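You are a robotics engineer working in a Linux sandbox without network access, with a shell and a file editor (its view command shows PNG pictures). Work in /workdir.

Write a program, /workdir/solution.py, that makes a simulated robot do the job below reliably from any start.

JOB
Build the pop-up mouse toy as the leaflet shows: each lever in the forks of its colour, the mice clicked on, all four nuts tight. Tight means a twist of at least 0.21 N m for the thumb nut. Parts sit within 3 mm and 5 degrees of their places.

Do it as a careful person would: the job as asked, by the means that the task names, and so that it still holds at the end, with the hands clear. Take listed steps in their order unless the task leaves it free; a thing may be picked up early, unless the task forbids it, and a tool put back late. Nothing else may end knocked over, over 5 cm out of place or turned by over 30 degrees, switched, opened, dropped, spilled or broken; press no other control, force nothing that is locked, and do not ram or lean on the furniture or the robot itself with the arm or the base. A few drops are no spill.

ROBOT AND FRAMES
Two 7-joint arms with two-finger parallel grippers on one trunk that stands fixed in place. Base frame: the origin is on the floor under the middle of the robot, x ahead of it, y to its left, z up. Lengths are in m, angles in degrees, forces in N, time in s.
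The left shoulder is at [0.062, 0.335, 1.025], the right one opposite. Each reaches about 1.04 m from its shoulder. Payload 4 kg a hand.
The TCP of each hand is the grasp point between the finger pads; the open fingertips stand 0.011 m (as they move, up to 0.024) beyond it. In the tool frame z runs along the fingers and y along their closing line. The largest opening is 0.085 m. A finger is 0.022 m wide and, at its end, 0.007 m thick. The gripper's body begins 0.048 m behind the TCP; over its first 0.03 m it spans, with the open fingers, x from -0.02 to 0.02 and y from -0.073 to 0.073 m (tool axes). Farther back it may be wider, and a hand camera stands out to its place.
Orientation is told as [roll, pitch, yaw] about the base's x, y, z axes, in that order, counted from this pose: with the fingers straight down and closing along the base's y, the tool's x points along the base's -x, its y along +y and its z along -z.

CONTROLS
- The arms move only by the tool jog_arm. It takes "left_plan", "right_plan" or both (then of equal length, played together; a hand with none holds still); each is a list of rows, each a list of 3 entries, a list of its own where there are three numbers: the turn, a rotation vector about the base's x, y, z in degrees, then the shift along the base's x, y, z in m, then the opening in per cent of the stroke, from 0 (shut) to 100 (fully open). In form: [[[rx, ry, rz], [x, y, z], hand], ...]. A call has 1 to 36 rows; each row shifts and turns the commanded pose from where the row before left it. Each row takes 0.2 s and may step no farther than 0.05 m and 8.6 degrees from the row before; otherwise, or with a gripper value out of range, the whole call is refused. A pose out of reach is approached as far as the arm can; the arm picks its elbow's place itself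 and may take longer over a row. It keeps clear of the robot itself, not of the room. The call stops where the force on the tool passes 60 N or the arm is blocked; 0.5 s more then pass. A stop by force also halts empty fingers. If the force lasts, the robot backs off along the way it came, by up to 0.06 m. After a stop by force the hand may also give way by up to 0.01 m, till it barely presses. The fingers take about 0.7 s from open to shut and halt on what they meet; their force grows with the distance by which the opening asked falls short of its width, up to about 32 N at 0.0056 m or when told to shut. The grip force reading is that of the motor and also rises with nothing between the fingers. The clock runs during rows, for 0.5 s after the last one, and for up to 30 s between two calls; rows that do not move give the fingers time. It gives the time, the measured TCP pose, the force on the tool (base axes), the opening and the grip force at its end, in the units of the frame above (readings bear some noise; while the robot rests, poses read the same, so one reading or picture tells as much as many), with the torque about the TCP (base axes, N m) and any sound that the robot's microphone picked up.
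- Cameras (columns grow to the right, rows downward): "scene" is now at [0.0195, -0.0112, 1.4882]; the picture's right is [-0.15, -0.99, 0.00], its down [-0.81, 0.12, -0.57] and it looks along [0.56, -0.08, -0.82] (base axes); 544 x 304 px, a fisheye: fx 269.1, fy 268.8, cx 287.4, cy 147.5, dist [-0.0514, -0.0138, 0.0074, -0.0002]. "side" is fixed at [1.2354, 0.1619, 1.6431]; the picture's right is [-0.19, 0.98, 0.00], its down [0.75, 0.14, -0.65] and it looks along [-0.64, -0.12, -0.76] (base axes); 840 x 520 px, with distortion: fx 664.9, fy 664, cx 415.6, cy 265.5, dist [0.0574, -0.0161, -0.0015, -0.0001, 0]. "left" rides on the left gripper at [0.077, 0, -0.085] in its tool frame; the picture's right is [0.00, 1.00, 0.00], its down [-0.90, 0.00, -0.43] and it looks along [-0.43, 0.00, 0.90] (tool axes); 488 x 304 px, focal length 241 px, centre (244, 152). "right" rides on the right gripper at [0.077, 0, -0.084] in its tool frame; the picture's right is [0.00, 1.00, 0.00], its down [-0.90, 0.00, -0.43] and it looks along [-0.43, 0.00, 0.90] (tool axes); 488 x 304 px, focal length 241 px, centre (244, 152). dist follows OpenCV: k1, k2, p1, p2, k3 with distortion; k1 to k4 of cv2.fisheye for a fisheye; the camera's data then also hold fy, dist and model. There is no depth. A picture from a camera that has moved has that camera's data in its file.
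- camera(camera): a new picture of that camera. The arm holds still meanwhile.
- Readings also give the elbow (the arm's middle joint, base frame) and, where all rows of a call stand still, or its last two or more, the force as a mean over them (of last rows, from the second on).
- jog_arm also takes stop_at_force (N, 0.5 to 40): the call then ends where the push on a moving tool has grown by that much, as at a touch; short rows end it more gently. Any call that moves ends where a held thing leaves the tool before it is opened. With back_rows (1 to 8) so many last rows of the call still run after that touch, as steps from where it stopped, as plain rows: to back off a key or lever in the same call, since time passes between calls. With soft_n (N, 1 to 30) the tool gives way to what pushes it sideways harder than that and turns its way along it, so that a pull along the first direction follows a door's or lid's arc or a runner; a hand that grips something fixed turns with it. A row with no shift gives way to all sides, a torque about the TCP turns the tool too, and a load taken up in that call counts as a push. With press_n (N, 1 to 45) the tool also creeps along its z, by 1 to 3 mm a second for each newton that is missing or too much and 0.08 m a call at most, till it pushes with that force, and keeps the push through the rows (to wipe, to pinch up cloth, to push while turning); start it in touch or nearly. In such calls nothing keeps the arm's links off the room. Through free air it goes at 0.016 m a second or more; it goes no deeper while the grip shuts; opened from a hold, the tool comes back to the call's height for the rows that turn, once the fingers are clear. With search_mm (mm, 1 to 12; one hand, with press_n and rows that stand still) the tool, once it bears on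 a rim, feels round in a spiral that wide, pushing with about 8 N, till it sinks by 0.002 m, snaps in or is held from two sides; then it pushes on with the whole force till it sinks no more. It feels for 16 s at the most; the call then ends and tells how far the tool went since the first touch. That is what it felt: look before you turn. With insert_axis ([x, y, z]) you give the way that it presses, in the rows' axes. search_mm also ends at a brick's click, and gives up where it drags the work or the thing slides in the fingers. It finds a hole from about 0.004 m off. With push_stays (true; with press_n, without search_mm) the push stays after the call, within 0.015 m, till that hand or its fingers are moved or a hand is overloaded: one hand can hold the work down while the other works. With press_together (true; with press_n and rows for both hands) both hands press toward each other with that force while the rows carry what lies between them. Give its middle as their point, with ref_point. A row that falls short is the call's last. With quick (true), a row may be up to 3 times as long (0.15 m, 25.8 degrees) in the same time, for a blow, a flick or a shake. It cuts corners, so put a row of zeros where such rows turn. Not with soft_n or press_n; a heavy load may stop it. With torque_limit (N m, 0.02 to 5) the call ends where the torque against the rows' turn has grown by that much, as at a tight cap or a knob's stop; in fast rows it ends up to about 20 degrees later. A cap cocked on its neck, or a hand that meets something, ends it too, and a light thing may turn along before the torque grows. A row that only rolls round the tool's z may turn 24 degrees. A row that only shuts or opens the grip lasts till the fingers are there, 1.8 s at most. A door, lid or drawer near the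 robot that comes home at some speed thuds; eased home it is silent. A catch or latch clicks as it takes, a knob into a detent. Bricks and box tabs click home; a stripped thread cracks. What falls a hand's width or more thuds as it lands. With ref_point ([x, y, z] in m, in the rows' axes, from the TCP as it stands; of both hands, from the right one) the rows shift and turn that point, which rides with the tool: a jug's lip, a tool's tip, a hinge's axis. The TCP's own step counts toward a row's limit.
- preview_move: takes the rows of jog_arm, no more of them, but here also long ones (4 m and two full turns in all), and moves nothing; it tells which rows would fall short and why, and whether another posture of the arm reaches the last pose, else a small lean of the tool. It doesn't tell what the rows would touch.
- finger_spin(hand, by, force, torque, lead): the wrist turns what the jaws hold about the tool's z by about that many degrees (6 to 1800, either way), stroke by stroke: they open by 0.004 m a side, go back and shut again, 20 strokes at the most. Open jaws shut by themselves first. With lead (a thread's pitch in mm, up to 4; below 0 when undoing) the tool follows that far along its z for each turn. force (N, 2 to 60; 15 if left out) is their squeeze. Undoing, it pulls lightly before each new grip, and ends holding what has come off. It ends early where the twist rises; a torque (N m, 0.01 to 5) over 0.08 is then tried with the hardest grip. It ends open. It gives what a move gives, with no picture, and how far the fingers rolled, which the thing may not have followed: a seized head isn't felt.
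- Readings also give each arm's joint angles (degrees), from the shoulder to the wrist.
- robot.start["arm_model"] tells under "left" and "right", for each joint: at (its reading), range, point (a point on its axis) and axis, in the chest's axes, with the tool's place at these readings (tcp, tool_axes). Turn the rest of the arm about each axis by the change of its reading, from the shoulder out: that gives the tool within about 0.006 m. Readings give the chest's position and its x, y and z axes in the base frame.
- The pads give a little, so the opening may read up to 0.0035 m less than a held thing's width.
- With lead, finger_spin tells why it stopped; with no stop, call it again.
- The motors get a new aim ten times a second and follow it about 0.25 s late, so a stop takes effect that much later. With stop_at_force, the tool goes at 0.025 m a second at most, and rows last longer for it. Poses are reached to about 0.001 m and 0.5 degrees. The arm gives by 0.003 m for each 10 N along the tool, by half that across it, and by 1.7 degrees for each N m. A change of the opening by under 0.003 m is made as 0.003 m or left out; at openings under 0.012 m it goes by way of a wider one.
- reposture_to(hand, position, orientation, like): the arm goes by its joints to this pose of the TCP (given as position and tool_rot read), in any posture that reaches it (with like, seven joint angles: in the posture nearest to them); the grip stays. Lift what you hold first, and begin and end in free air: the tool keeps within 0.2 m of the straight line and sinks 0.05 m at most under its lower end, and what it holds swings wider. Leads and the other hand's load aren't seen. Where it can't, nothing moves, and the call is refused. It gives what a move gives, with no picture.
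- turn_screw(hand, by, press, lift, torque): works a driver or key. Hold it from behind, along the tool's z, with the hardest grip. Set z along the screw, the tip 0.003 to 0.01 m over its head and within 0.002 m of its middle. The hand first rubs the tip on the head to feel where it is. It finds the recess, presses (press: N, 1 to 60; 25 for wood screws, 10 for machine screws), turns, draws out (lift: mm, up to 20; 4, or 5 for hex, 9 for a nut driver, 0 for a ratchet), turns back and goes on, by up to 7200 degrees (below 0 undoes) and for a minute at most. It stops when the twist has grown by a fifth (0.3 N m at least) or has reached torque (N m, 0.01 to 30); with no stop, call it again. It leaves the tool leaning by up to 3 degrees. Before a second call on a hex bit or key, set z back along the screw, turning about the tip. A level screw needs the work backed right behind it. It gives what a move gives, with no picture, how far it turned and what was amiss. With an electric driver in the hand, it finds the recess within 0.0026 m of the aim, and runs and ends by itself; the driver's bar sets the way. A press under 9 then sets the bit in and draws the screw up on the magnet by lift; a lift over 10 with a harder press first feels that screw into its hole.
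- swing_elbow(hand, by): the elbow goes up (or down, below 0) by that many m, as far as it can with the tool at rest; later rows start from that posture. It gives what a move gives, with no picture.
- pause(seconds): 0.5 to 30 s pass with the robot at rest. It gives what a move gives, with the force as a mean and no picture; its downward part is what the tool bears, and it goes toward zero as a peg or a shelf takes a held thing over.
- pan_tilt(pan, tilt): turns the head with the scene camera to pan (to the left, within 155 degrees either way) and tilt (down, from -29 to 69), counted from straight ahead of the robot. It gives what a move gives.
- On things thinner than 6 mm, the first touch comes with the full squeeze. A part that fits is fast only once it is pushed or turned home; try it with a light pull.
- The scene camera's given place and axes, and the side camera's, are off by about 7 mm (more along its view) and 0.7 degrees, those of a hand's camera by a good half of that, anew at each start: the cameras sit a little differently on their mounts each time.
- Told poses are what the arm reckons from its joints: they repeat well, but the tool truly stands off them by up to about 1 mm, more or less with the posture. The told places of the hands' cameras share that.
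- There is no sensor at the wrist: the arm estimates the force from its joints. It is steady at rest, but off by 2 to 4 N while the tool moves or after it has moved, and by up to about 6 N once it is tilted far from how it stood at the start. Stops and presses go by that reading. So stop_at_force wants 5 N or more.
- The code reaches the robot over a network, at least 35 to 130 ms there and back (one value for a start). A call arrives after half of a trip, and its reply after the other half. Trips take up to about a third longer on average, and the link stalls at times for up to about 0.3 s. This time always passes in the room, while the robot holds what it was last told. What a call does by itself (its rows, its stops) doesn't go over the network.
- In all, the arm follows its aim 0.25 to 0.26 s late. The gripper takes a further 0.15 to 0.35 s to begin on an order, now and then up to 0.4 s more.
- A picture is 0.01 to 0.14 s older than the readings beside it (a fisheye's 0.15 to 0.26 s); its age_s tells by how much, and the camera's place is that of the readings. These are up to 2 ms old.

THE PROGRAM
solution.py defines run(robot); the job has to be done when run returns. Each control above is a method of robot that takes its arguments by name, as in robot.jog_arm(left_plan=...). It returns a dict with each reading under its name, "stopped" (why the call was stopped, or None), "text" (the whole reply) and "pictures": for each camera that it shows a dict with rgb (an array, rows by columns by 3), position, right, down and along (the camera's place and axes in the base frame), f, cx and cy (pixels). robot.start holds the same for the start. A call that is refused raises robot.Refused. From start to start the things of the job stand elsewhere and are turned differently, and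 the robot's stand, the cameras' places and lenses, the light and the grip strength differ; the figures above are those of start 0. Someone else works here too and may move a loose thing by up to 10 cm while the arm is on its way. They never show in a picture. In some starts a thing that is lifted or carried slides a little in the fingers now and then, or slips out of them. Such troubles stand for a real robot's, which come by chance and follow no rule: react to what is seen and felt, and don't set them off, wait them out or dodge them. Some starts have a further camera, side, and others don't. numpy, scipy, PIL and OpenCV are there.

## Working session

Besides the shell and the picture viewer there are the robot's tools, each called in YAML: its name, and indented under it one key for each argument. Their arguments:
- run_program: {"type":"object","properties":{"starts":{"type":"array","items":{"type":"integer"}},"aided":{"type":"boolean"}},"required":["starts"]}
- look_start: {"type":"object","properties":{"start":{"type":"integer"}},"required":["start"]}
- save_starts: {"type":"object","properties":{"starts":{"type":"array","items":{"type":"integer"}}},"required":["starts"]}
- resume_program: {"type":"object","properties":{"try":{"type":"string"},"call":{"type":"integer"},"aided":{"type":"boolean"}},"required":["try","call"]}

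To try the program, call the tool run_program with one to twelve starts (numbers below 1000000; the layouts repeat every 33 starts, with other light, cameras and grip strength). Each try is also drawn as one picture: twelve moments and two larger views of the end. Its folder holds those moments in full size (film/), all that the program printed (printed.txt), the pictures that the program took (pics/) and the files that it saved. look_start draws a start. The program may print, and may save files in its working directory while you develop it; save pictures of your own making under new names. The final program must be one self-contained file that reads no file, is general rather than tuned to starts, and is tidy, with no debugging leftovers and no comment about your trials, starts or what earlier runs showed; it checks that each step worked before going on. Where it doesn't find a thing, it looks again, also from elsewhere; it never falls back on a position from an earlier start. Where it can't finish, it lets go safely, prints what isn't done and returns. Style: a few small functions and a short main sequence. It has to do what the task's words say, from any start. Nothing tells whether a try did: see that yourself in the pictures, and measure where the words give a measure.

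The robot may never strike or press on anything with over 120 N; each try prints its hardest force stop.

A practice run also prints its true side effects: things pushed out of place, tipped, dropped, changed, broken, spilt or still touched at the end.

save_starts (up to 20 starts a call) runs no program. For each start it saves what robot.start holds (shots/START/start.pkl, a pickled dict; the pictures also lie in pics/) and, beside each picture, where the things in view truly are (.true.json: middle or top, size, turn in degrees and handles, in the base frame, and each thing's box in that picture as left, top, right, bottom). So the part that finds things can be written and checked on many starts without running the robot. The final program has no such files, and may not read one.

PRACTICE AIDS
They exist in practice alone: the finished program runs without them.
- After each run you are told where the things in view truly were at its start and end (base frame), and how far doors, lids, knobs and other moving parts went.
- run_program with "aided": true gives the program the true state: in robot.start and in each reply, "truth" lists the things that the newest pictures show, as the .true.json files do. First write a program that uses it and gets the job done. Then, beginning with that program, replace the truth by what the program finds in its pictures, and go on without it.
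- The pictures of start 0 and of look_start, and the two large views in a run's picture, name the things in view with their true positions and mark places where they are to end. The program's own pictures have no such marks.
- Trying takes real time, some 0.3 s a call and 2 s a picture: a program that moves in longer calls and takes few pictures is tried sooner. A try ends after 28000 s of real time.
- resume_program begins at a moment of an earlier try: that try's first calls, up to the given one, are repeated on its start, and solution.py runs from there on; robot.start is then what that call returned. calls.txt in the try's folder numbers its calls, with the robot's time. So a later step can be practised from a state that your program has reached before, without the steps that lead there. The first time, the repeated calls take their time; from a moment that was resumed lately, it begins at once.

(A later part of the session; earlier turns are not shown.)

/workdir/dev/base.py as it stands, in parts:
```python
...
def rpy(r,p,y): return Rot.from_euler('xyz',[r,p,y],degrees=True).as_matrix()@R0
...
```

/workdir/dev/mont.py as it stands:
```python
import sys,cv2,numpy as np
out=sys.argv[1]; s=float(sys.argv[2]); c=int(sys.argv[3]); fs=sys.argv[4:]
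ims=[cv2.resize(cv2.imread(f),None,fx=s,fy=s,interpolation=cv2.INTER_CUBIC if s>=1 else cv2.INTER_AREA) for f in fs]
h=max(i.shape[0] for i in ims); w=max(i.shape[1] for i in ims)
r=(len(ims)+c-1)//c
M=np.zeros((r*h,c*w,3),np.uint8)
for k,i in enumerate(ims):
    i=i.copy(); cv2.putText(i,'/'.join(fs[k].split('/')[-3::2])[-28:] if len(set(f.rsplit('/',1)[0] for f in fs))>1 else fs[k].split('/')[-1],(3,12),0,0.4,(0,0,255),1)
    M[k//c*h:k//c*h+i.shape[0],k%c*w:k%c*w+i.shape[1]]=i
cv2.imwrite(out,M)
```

```bash
cd /workdir; F=($(ls runs/005_start2/pics/*.png | grep -v 000_)); python3 dev/mont.py /tmp/a.png 1.3 3 ${F[@]:0:1} ${F[@]:1:1} ${F[@]:3:1} ${F[@]:5:1} ${F[@]:7:3}  ${F[@]:10:2}; python3 dev/mont.py /tmp/b.png 1.3 3 ${F[@]:12:10} ${F[@]:29:2}; head -25 runs/005_start2/printed.txt | cut -c1-200 | sed 's/joints allow a turn about the tool.s z of//' | awk '{$1=$1};1' | cut -d' ' -f3- | sed 's/F \[.*gap//' 
```

```text
8.1  0.0851 q [-4, 18, -6, 94, 2, 68, -2] []
16.1  0.0851 q [-1, 18, -1, 94, 0, 68, 0] []
18.9 p [0.6069 0.1005 0.9133] err [0. 0.5 0.6] [-0. 0.1 0.1]  0.0851 q [21, 45, -4, 64, 3, 71, -25] ["left joints allow a turn about the tool's z
20.4 p [0.5534 0.1002 0.9108] err [0.4 0.2 0.3] [ 0.1 -0.1 -0.4]  0.0851 q [38, 27, 8, 104, 19, 28, -47] ["left joints allow a turn about the tool's z o
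24.9 p [0.585 0.0774 0.9119] err [ 0. -0.7 -0.8] [0.1 0.2 0.2]  0.0851 q [12, 47, -30, 66, 22, 72, 50] ["left joints allow a turn about the tool's z o
26.6 p [0.5847 0.027 0.8914] err [-0.3 -1.3 -0.5] [ 0.2 -0.1 0.1]  0.0851 q [35, 63, -18, 37, 34, 99, 45] ["left joints allow a turn about the tool's
32.6 p [0.5849 0.121 0.9122] err [-0.1 -0.9 -0.5] [-0.1 -0.2 0.1]  0.0851 q [25, 40, 6, 72, -4, 67, -109] ["left joints allow a turn about the tool'
40.1 p [0.5274 0.0769 0.8984] err [ 1.2 -1.7 0.6] [ 0.2 -0.2 -0.2]  0.0851 q [11, 40, -44, 95, 55, 59, 82] ["left joints allow a turn about the tool's
44.1 p [0.6146 0.0651 0.9077] err [ 2. -2.1 0.7] [ 0. 0.1 -0.4]  0.0851 q [20, 59, -25, 40, 24, 94, 14] ["left joints allow a turn about the tool's
46.4 p [0.5315 0.105 0.8492] err [ 1.5 -2.4 0.5] [ 0.1 -0.2 -0.1]  0.0851 q [20, 51, -29, 74, 38, 77, 33] ["left joints allow a turn about the tool's
50.6 p [0.4994 0.1162 0.8409] err [ 2. -3.8 0.5] [ 0. -0. -0.2]  0.0851 q [46, 30, 16, 119, 27, 12, -59] ["left joints allow a turn about the tool
54.9 p [0.6204 0.1836 0.8764] err [ 0.4 1.3 -1. ] [ 0.2 -0.1 0.1]  0.0851 q [15, 56, -26, 59, 42, 86, 46] ["left joints allow a turn about the tool's
57.8 p [0.6043 0.4155 0.8199] err [ 0.3 -0.1 -0.5] [ 0.3 -0.5 0.3]  0.0851 q [-45, 62, -51, 74, 21, 64, 92] ["left joints allow a turn about the too
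59.7 p [0.6046 0.3777 0.8315] err [ 0.6 0.2 -0.2] [ 0. -0.1 0.2]  0.0851 q [-9, 49, -27, 82, 45, 65, 55] ["left joints allow a turn about the tool's
64.2 p [0.5825 0.3842 0.8258] err [-0.4 1.2 -1.7] [ 0.2 0.2 -0.1]  0.0851 q [-17, 39, -16, 98, 16, 35, -7] ["left joints allow a turn about the tool'
68.2 p [0.6037 0.3929 0.8298] err [-0.3 -0.1 -1.2] [-0.2 0.2 0. ]  0.0851 q [-23, 50, -6, 76, -22, 64, -60] ["left joints allow a turn about the tool
71.0 p [0.5989 0.386 0.8313] err [ 0.1 1.1 -0.4] [-0.2 -0.1 -0.1]  0.0851 q [-4, 36, 12, 105, -41, 28, -112] ["left joints allow a turn about the too
72.5 p [0.4678 0.4481 0.8137] err [-0.1 0.3 -0.9] [-0. -0.1 -0.1]  0.0851 q [-45, 33, -21, 128, -59, 9, -73] ["left joints allow a turn about the t
75.0 p [0.469 0.4504 0.8138] err [-1. 1.1 -0.8] [ 0.2 -0. -0.5]  0.0851 q [-39, 43, -11, 98, -17, 54, -48] ["left joints allow a turn about the to
79.4 p [0.437 0.4483 0.7989] err [-0.3 1.3 -1.5] [ 0.3 -0. -0.2]  0.0851 q [-27, 30, -2, 138, 39, -15, -14] ["left joints allow a turn about the too
83.6 p [0.4695 0.4463 0.8121] err [-0.9 1.5 -2.5] [ 0.3 -0.2 -0. ]  0.0851 q [-26, 47, -44, 108, 63, 66, 27] ["left joints allow a turn about the too
85.9 p [0.3743 0.5198 0.7899] err [-0.5 2. -1.5] [-0.1 -0.2 0.4]  0.0851 q [-89, 63, -66, 112, 42, 50, 74] ["left joints allow a turn about the to
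89.9 p [0.3778 0.4853 0.802 ] err [ 0.6 1.5 -2.7] [ 0.1 0.1 -0. ]  0.0851 q [-44, 38, -27, 112, 24, 46, -18] ["left joints allow a turn about the too
93.1 p [0.3881 0.4844 0.8033] err [ 0.2 2.6 -2.1] [-0.4 0.2 0.1]  0.0851 q [-49, 34, -16, 118, -10, 34, -66] ["left joints allow a turn about the to
97.0 p [0.4512 0.4025 0.9987] err [ 1.2 2.5 -1.3] [ 0.4 0.1 -0.1]  0.0851 q [-41, 20, -41, 97, 14, 68, -4] ["left joints allow a turn about the too
```

View /tmp/a.png

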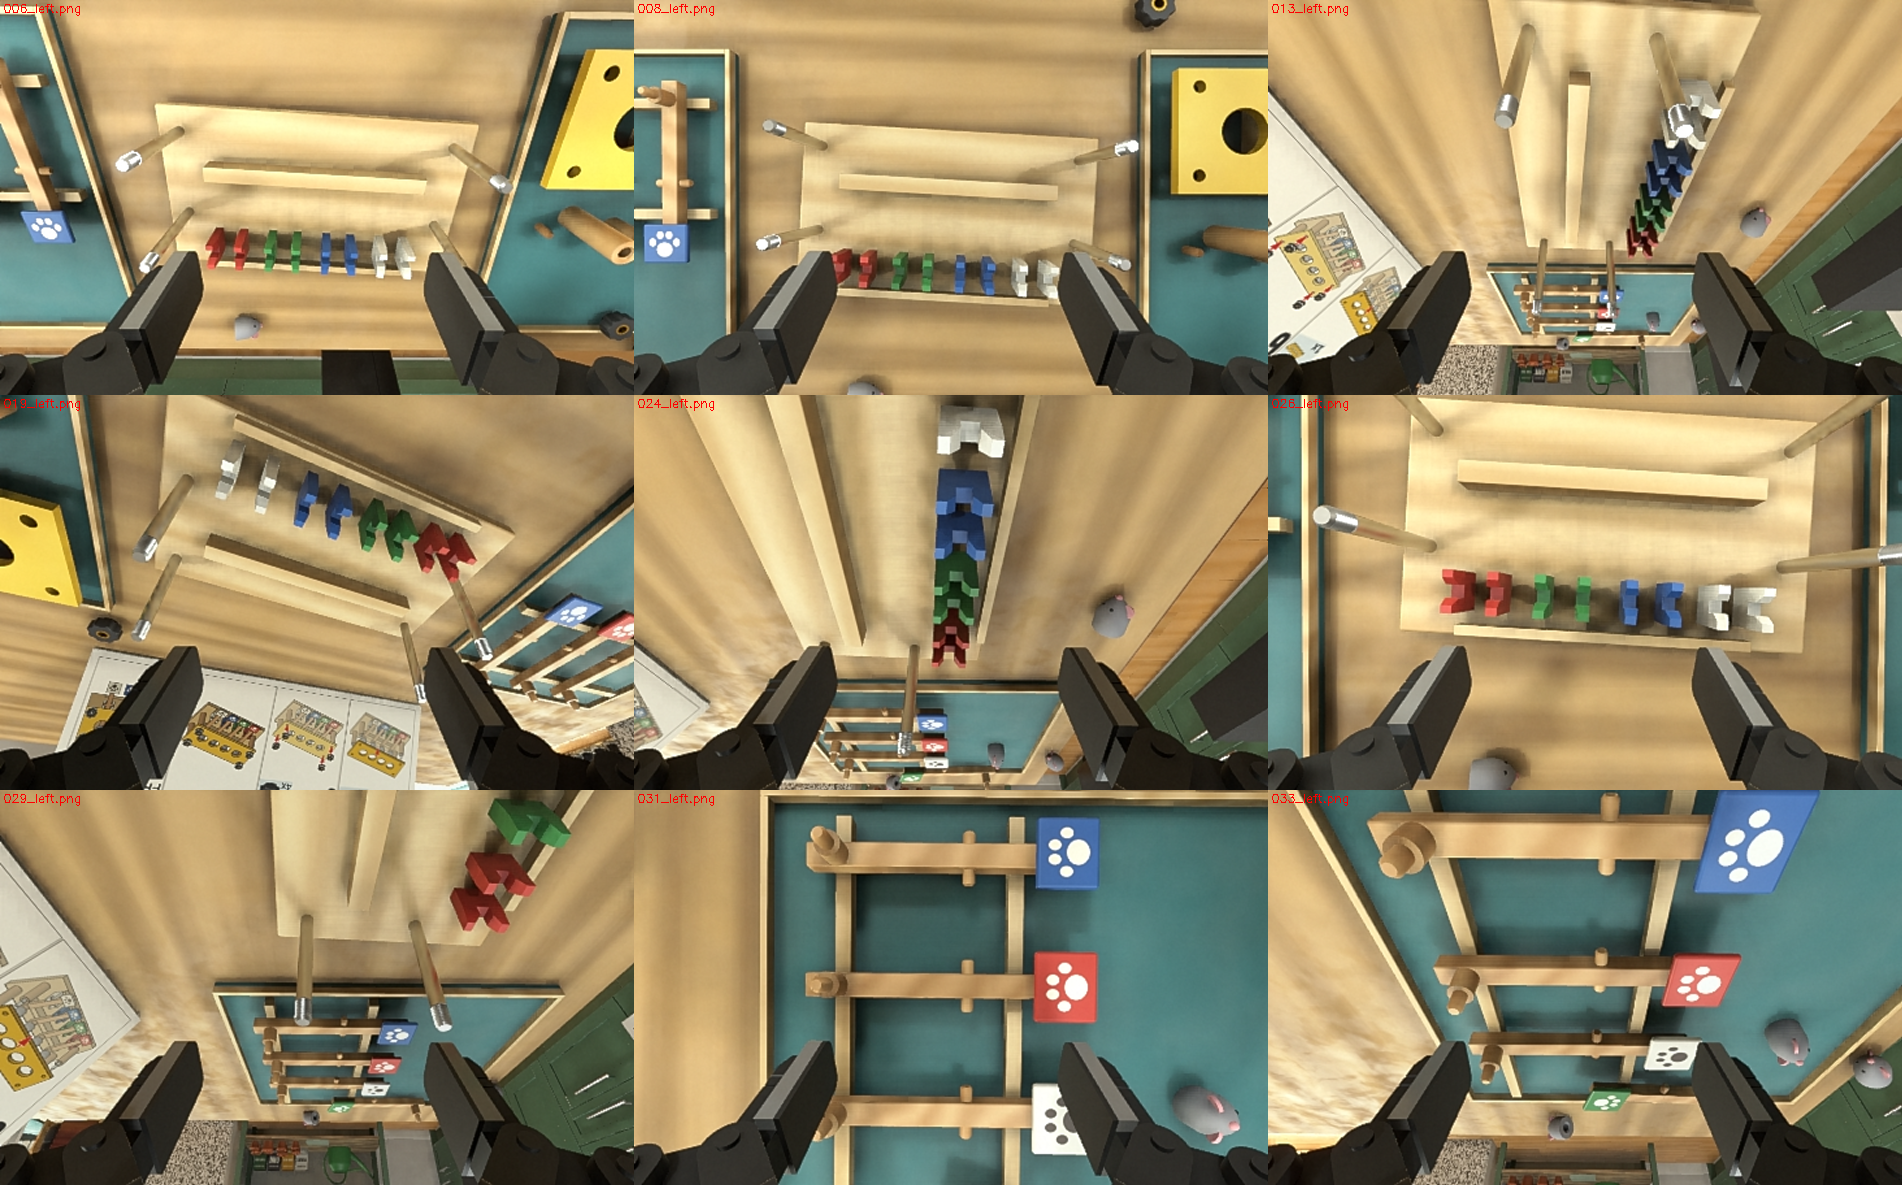

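View /tmp/b.png

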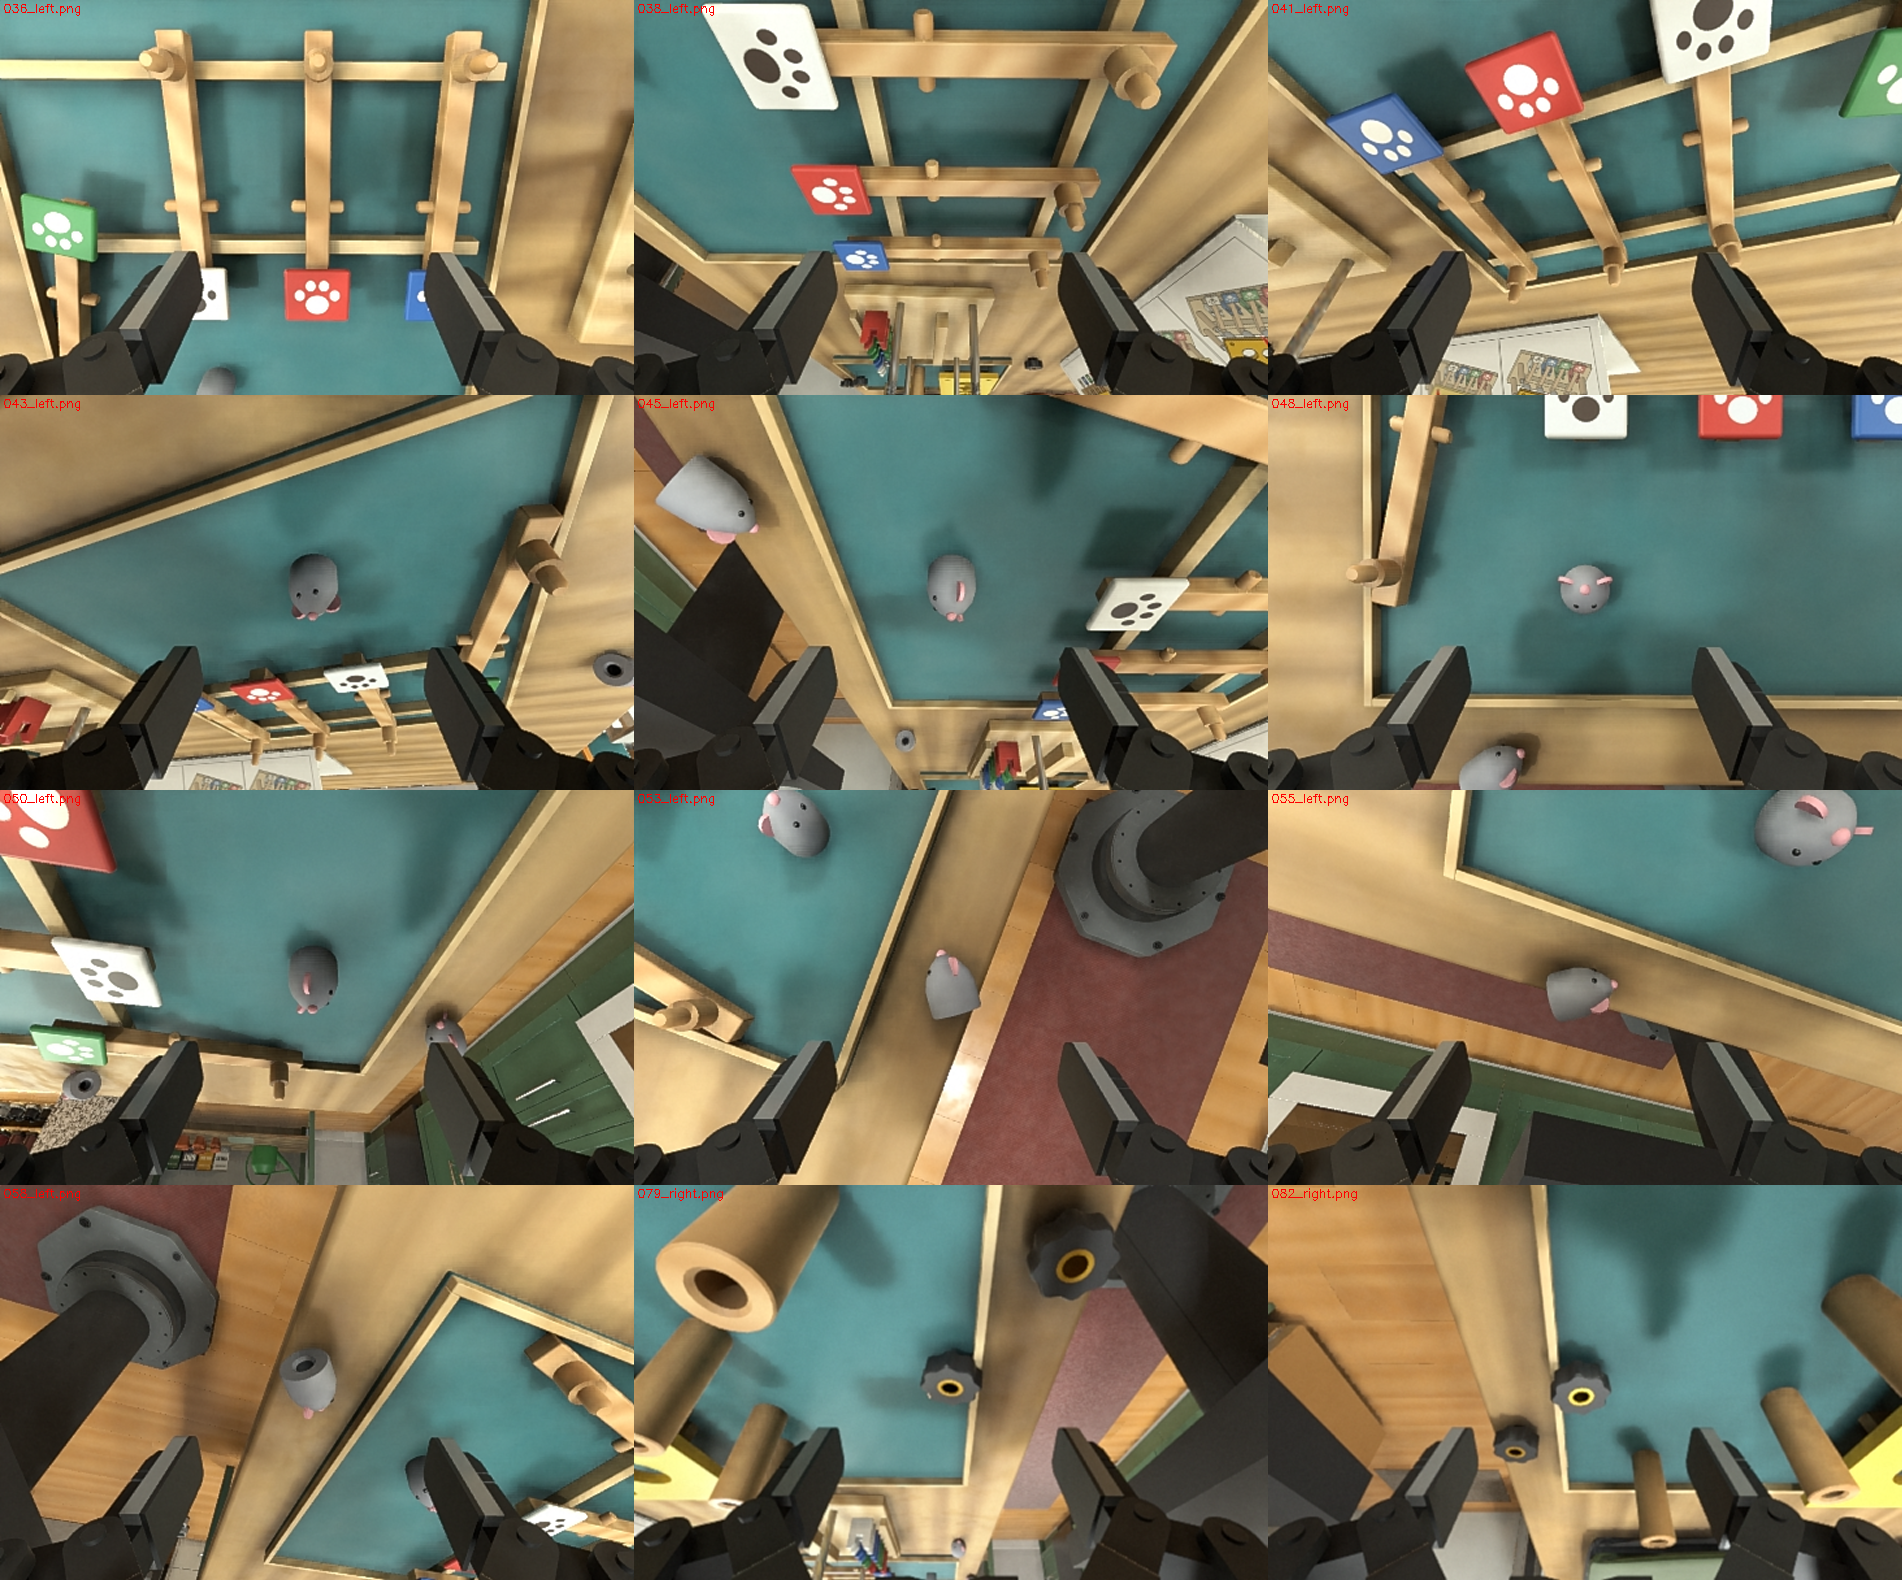

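```bash
cd /workdir; python3 - <<'E'
import pickle,numpy as np,cv2
import sys; sys.path.insert(0,'dev')
from base import rpy
from scipy.spatial.transform import Rotation as Rot
for s in range(0,33,3):
    st=pickle.load(open(f'shots/{s}/start.pkl','rb'))
    o=f'{s} '
    for n in('left','right'):
        c=st['pictures'][n]; R=rpy(*st[n+'_tool_rot']); p=np.array(st[n+'_position'])
        C=R.T@np.array([c['right'],c['down'],c['along']]).T
        g=c['rgb'].max(2); m=(g<75).astype(np.uint8); m[:170]=0
        k,lab=cv2.connectedComponents(m)
        tips=[]
        for x in(30,458):
            ys,xs=np.nonzero(lab==lab[295,x]); tips.append((int(ys.min()), int(xs.max() if x<200 else xs.min())))
        o+=f"{np.round(R.T@(np.array(c['position'])-p)*1000,1)} {np.round(C[:,2],3)} f {c['f']} {c['cx']} {c['cy']} {c['rgb'].shape[:2]} {st[n+'_finger_gap']} {tips} | "
    print(o)
E
```

```text
0 [ 76.4   1.3 -85.3] [-0.429 -0.     0.903] f 240.9 244.0 152.0 (304, 488) 0.0853 [(202, 157), (203, 331)] | [ 77.2   0.3 -84.2] [-0.43  -0.     0.903] f 240.9 244.0 152.0 (304, 488) 0.0853 [(192, 167), (193, 329)] | 
3 [ 76.7   0.6 -85.2] [-0.43   0.     0.903] f 240.9 244.0 152.0 (304, 488) 0.0851 [(204, 156), (0, 0)] | [ 77.1   0.5 -84.4] [-0.43  -0.     0.903] f 240.9 244.0 152.0 (304, 488) 0.0851 [(188, 161), (189, 335)] | 
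6 [ 76.5   1.1 -85.1] [-0.43  -0.     0.903] f 240.9 244.0 152.0 (304, 488) 0.0851 [(196, 157), (195, 335)] | [ 76.8   0.3 -84.6] [-0.43   0.001  0.903] f 240.9 244.0 152.0 (304, 488) 0.0851 [(189, 170), (189, 335)] | 
9 [ 76.2   0.8 -85.3] [-0.431  0.001  0.902] f 240.9 244.0 152.0 (304, 488) 0.0852 [(199, 162), (199, 332)] | [ 77.1   0.4 -84.5] [-0.431  0.     0.902] f 240.9 244.0 152.0 (304, 488) 0.0852 [(193, 158), (194, 336)] | 
12 [ 76.3   1.  -85.2] [-0.43   0.     0.903] f 240.9 244.0 152.0 (304, 488) 0.0851 [(192, 160), (187, 318)] | [ 77.    0.1 -84.2] [-0.43   0.001  0.903] f 240.9 244.0 152.0 (304, 488) 0.0851 [(199, 268), (199, 325)] | 
15 [ 77.    0.7 -85.2] [-0.432 -0.001  0.902] f 240.9 244.0 152.0 (304, 488) 0.0851 [(188, 159), (191, 332)] | [ 77.1   0.5 -84.2] [-0.431 -0.001  0.902] f 240.9 244.0 152.0 (304, 488) 0.0851 [(198, 178), (170, 330)] | 
18 [ 76.7   0.8 -85.4] [-0.431  0.001  0.902] f 240.9 244.0 152.0 (304, 488) 0.0851 [(192, 144), (193, 316)] | [ 77.    0.7 -84.2] [-0.431  0.     0.902] f 240.9 244.0 152.0 (304, 488) 0.0851 [(204, 159), (0, 0)] | 
21 [ 76.4   1.2 -85.3] [-0.43  -0.001  0.903] f 240.9 244.0 152.0 (304, 488) 0.0853 [(198, 151), (197, 323)] | [ 77.1   0.4 -84.5] [-0.43  -0.     0.903] f 240.9 244.0 152.0 (304, 488) 0.0853 [(198, 152), (198, 330)] | 
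24 [ 76.5   0.9 -85.3] [-0.43  -0.001  0.903] f 240.9 244.0 152.0 (304, 488) 0.0853 [(197, 153), (197, 330)] | [ 77.1   0.6 -84.6] [-0.43  -0.001  0.903] f 240.9 244.0 152.0 (304, 488) 0.0853 [(197, 157), (198, 332)] | 
27 [ 76.7   0.9 -85.2] [-0.43  -0.001  0.903] f 240.9 244.0 152.0 (304, 488) 0.0853 [(170, 173), (182, 306)] | [ 77.1   0.4 -84.4] [-0.429  0.     0.903] f 240.9 244.0 152.0 (304, 488) 0.0853 [(194, 152), (194, 320)] | 
30 [ 76.7   1.  -85.5] [-0.43   0.001  0.903] f 240.9 244.0 152.0 (304, 488) 0.0852 [(194, 159), (195, 337)] | [ 77.    0.3 -84.4] [-0.43   0.     0.903] f 240.9 244.0 152.0 (304, 488) 0.0852 [(170, 176), (200, 342)] | 
```

```bash
cd /workdir; python3 - <<'E'
import pickle,numpy as np,cv2
S=pickle.load(open('runs/005_start2/shots.pkl','rb'))
I=np.median([c['rgb'] for c in S if c['arm']=='left'],axis=0)
I=(255*(I/255)**0.6).astype(np.uint8)[180:304,0:488,::-1]
I=cv2.resize(I,None,fx=4,fy=4,interpolation=cv2.INTER_CUBIC)
sys_R=np.array([[0,1,0],[-.903,0,-.43],[-.43,0,.903]])
def pr(P):
    q=(np.array(P)-[.0765,.001,-.0853])@sys_R.T
    return ((q[:,:2]/q[:,2:]*240.9+[244,152]-[0,180])*4)
for s in(1,-1):
    for y in(.0426,.0496):
        P=[[.011,s*y,.011],[-.011,s*y,.011],[-.011,s*y,-.0265],[.011,s*y,-.0265]]
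        cv2.polylines(I,[pr(P).round().astype(np.int32)],True,(0,255,0),1)
cv2.imwrite('/tmp/a.png',I)
print(S[0]['truth'][:2])
E
```

```text
[{'name': 'toy base', 'centre': [0.57, 0.102, 0.795], 'size': [0.24, 0.138, 0.09], 'yaw': -93.0, 'tilt': 0, 'foot_top_z': [0.75, 0.84]}, {'name': 'red paddle lever', 'centre': [0.604, 0.383, 0.78], 'size': [0.034, 0.142, 0.032], 'yaw': -90.0, 'tilt': 0, 'foot_top_z': [0.764, 0.796]}]
```

View /tmp/a.png

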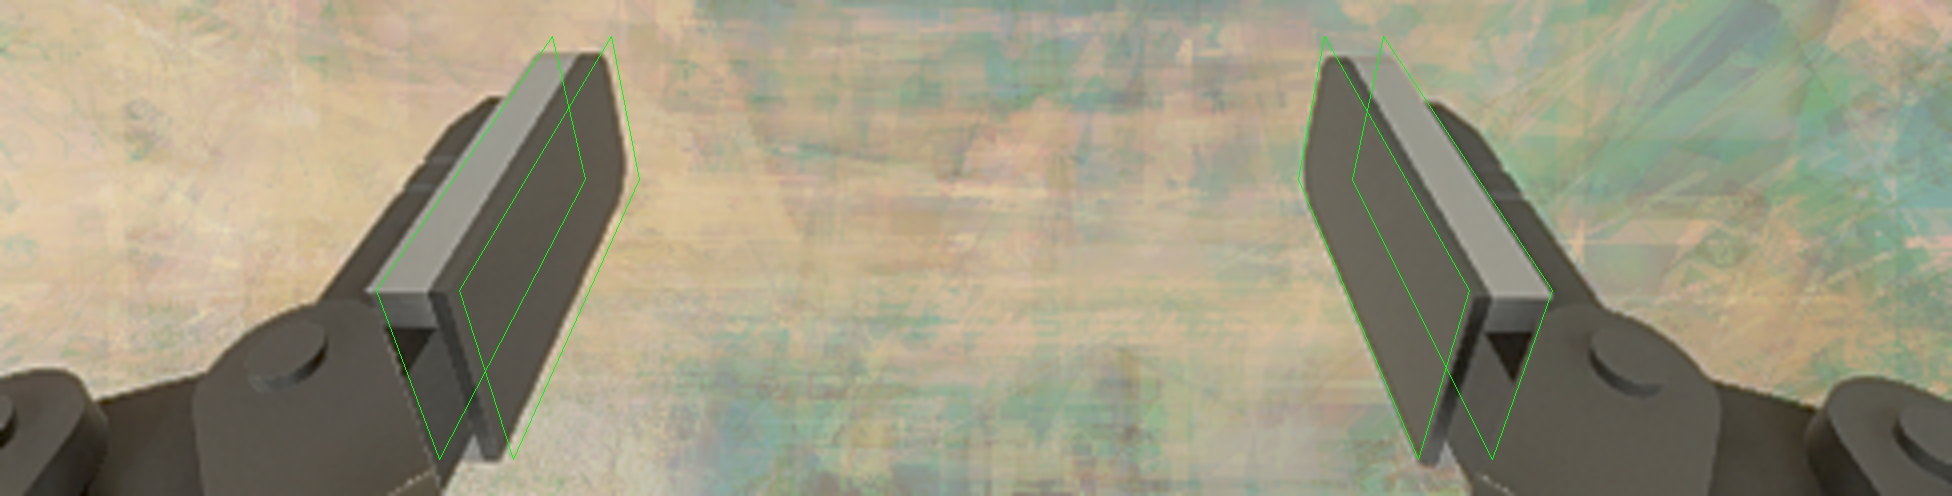

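```bash
cd /workdir; cat > dev/ba.py <<'E'
import pickle,numpy as np,cv2,itertools
from scipy.spatial.transform import Rotation as Rot
from scipy.optimize import least_squares
def cam(c,x=np.zeros(6)):
    R=np.array([c['right'],c['down'],c['along']]).T; u,_,v=np.linalg.svd(R); R=u@v
    return R@Rot.from_rotvec(x[3:]).as_matrix(), np.array(c['position'])+R@x[:3]
def proj(c,x,P):
    R,p=cam(c,x); q=(np.asarray(P)-p)@R
    return q[...,:2]/q[...,2:]*c['f']+[c['cx']-.5,c['cy']-.5]
def ray(c,x,q):
    R,p=cam(c,x); q=np.asarray(q,float)
    d=np.concatenate([(q-[c['cx']-.5,c['cy']-.5])/c['f'],np.ones(q.shape[:-1]+(1,))],-1)@R.T
    return p,d
def rect(c,x,z,x0,x1,y0,y1,mm=0.25):
    # picture up = +x, left = +y
    X,Y=np.meshgrid(np.arange(x1,x0,-mm/1000),np.arange(y1,y0,-mm/1000),indexing='ij')
    q=proj(c,x,np.dstack([X,Y,np.full_like(X,z)])).astype(np.float32)
    return cv2.remap(c['rgb'],q[...,0],q[...,1],cv2.INTER_CUBIC)
if __name__=='__main__':
    S=[c for c in pickle.load(open('runs/005_start2/shots.pkl','rb')) if c['arm']=='left']
    z0=np.zeros(6)
    obs=[]
    # paw blobs
    for i,c in enumerate(S):
        for k,y in enumerate((.319,.383,.447)):
            I=rect(c,z0,.778,.52,.58,y-.03,y+.03).astype(float)
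            g=I.min(2) if k<2 else 255-I.min(2)
            q=proj(c,z0,[.548,y,.778]); R,p=cam(c)
            d=np.array([.548,y,.778])-p
            if np.linalg.norm(d)>.26 or -d[2]/np.linalg.norm(d)<.5 or not(10<q[0]<478 and 10<q[1]<294): continue
            t=(np.percentile(g[80:160,80:160],97)+np.percentile(g[80:160,80:160],10))/2
            n,lab,st,ce=cv2.connectedComponentsWithStats((g>t).astype(np.uint8))
            b=[j for j in range(1,n) if 150<st[j,4]<2500 and st[j,4]>.65*st[j,2]*st[j,3] and np.linalg.norm(ce[j]-120)<75]
            if len(b)!=5: continue
            big=max(b,key=lambda j:st[j,4]); b=[big]+sorted([j for j in b if j!=big],key=lambda j:ce[j,0])
            for m,j in enumerate(b):
                P=[.58-ce[j,1]/4000,y+.03-ce[j,0]/4000,.778]
                obs.append((i,k*5+m,proj(c,z0,P),P))
    print(len(obs),sorted(set(o[0] for o in obs)))
    P0=np.array([np.mean([o[3] for o in obs if o[1]==k],0) for k in range(15)])
    def res(v):
        P=v[6:].reshape(-1,3)
        return np.concatenate([proj(S[i],v[:6],P[k])-q for i,k,q,_ in obs])
    r=least_squares(res,np.r_[z0,P0.ravel()],loss='soft_l1',f_scale=.5,x_scale=.001)
    print('rms',res(r.x).std(),'cal',r.x[:3]*1000,np.degrees(r.x[3:6]))
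    print(np.round(r.x[6:].reshape(-1,3)*1000,1))
    e=res(r.x).reshape(-1,2)
    for i in sorted(set(o[0] for o in obs)): print(i,np.round(np.mean([e[j] for j,o in enumerate(obs) if o[0]==i],0),2),end=' ')
    np.save('dev/cal2.npy',r.x[:6])
E
python3 dev/ba.py
```

```text
60 [10, 11, 12, 13, 14, 16, 18]
rms 0.2320104118774753 cal [-1.29211141 -1.75050688  2.26434331] [-0.58751927  0.42796963 -0.42764151]
[[544.6 318.1 777.4]
 [550.  327.1 777.4]
 [555.6 321.5 777.5]
 [555.7 314.7 777.5]
 [550.1 309.  777.5]
 [544.  382.2 777.7]
 [549.5 391.3 777.7]
 [555.1 385.7 777.7]
 [555.1 378.8 777.7]
 [549.6 373.1 777.7]
 [544.  446.5 777.9]
 [549.4 455.6 777.9]
 [555.  450.  777.9]
 [555.  443.2 778. ]
 [549.4 437.5 778. ]]
10 [0.25 0.09] 11 [-0.19  0.17] 12 [ 0.52 -0.29] 13 [0.12 0.07] 14 [-0.07 -0.11] 16 [-0.1  -0.18] 18 [-0.05 -0.11] 
```

```bash
cd /workdir; cat > dev/ortho.py <<'E'
import sys; sys.path.insert(0,'/workdir/dev')
from ba import *
def ortho(c,x,o,a,b,ra,rb,mm=0.2,grid=10):
    # plane through o; picture right = a, up = b; ranges in mm
    A,B=np.meshgrid(np.arange(ra[0],ra[1],mm),np.arange(rb[1],rb[0],-mm))
    P=np.array(o)+(A[...,None]*np.array(a)+B[...,None]*np.array(b))/1000
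    q=proj(c,x,P).astype(np.float32)
    I=cv2.remap(c['rgb'],q[...,0],q[...,1],cv2.INTER_CUBIC)[...,::-1].copy(); J=I.copy()
    for v in range(int(np.ceil(ra[0]/grid))*grid,int(ra[1]),grid):
        k=int(round((v-ra[0])/mm)); cv2.line(J,(k,0),(k,9999),(255,0,255),1); cv2.putText(I,str(v),(k+1,10),0,.35,(0,0,0),1)
    for v in range(int(np.ceil(rb[0]/grid))*grid,int(rb[1]),grid):
        k=int(round((rb[1]-v)/mm)); cv2.line(J,(0,k),(9999,k),(255,0,255),1); cv2.putText(I,str(v),(1,k-1),0,.35,(0,0,0),1)
    return cv2.addWeighted(I,.7,J,.3,0)
def stack(rows):
    R=[]
    for r in rows:
        h=max(i.shape[0] for i in r); R.append(np.hstack([np.pad(i,((0,h-i.shape[0]),(0,4),(0,0))) for i in r]))
    w=max(i.shape[1] for i in R)
    return np.vstack([np.pad(i,((0,4),(0,w-i.shape[1]),(0,0))) for i in R])
E
python3 - <<'E'
import sys; sys.path.insert(0,'/workdir/dev')
from ortho import *
S=pickle.load(open('runs/005_start2/shots.pkl','rb')); x=np.load('dev/cal2.npy')
a=np.radians(-3); U=np.array([np.cos(a),np.sin(a),0]); V=np.array([-np.sin(a),np.cos(a),0]); Z=np.array([0,0,1.]); o=np.array([.57,.1015,.75])
r1=[ortho(S[8],x,o+Z*.012,-V,U,(-130,130),(-80,80),.27),ortho(S[8],x,o+Z*.04,-V,U,(-130,130),(-80,80),.27)]
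r2=[ortho(S[7],x,o-V*.0327,U,Z,(-75,-10),(0,55),.15,5),ortho(S[9],x,o+V*.0473,U,Z,(-75,-10),(0,55),.15,5),ortho(S[9],x,o+V*.105,U,Z,(-50,70),(0,100),.2)]
l=np.array([.604,.3823,.75]); X=np.array([1.,0,0]); Y=np.array([0,1.,0])
r3=[ortho(S[10],x,l+Z*.022,X,Y,(-80,80),(-25,25),.17,5),ortho(S[13],x,l+Y*.064,X,Z,(-80,80),(0,55),.17,5)]
cv2.imwrite('/tmp/a.png',stack([r1,r2,r3]))
E
```

```text
(no output)
```

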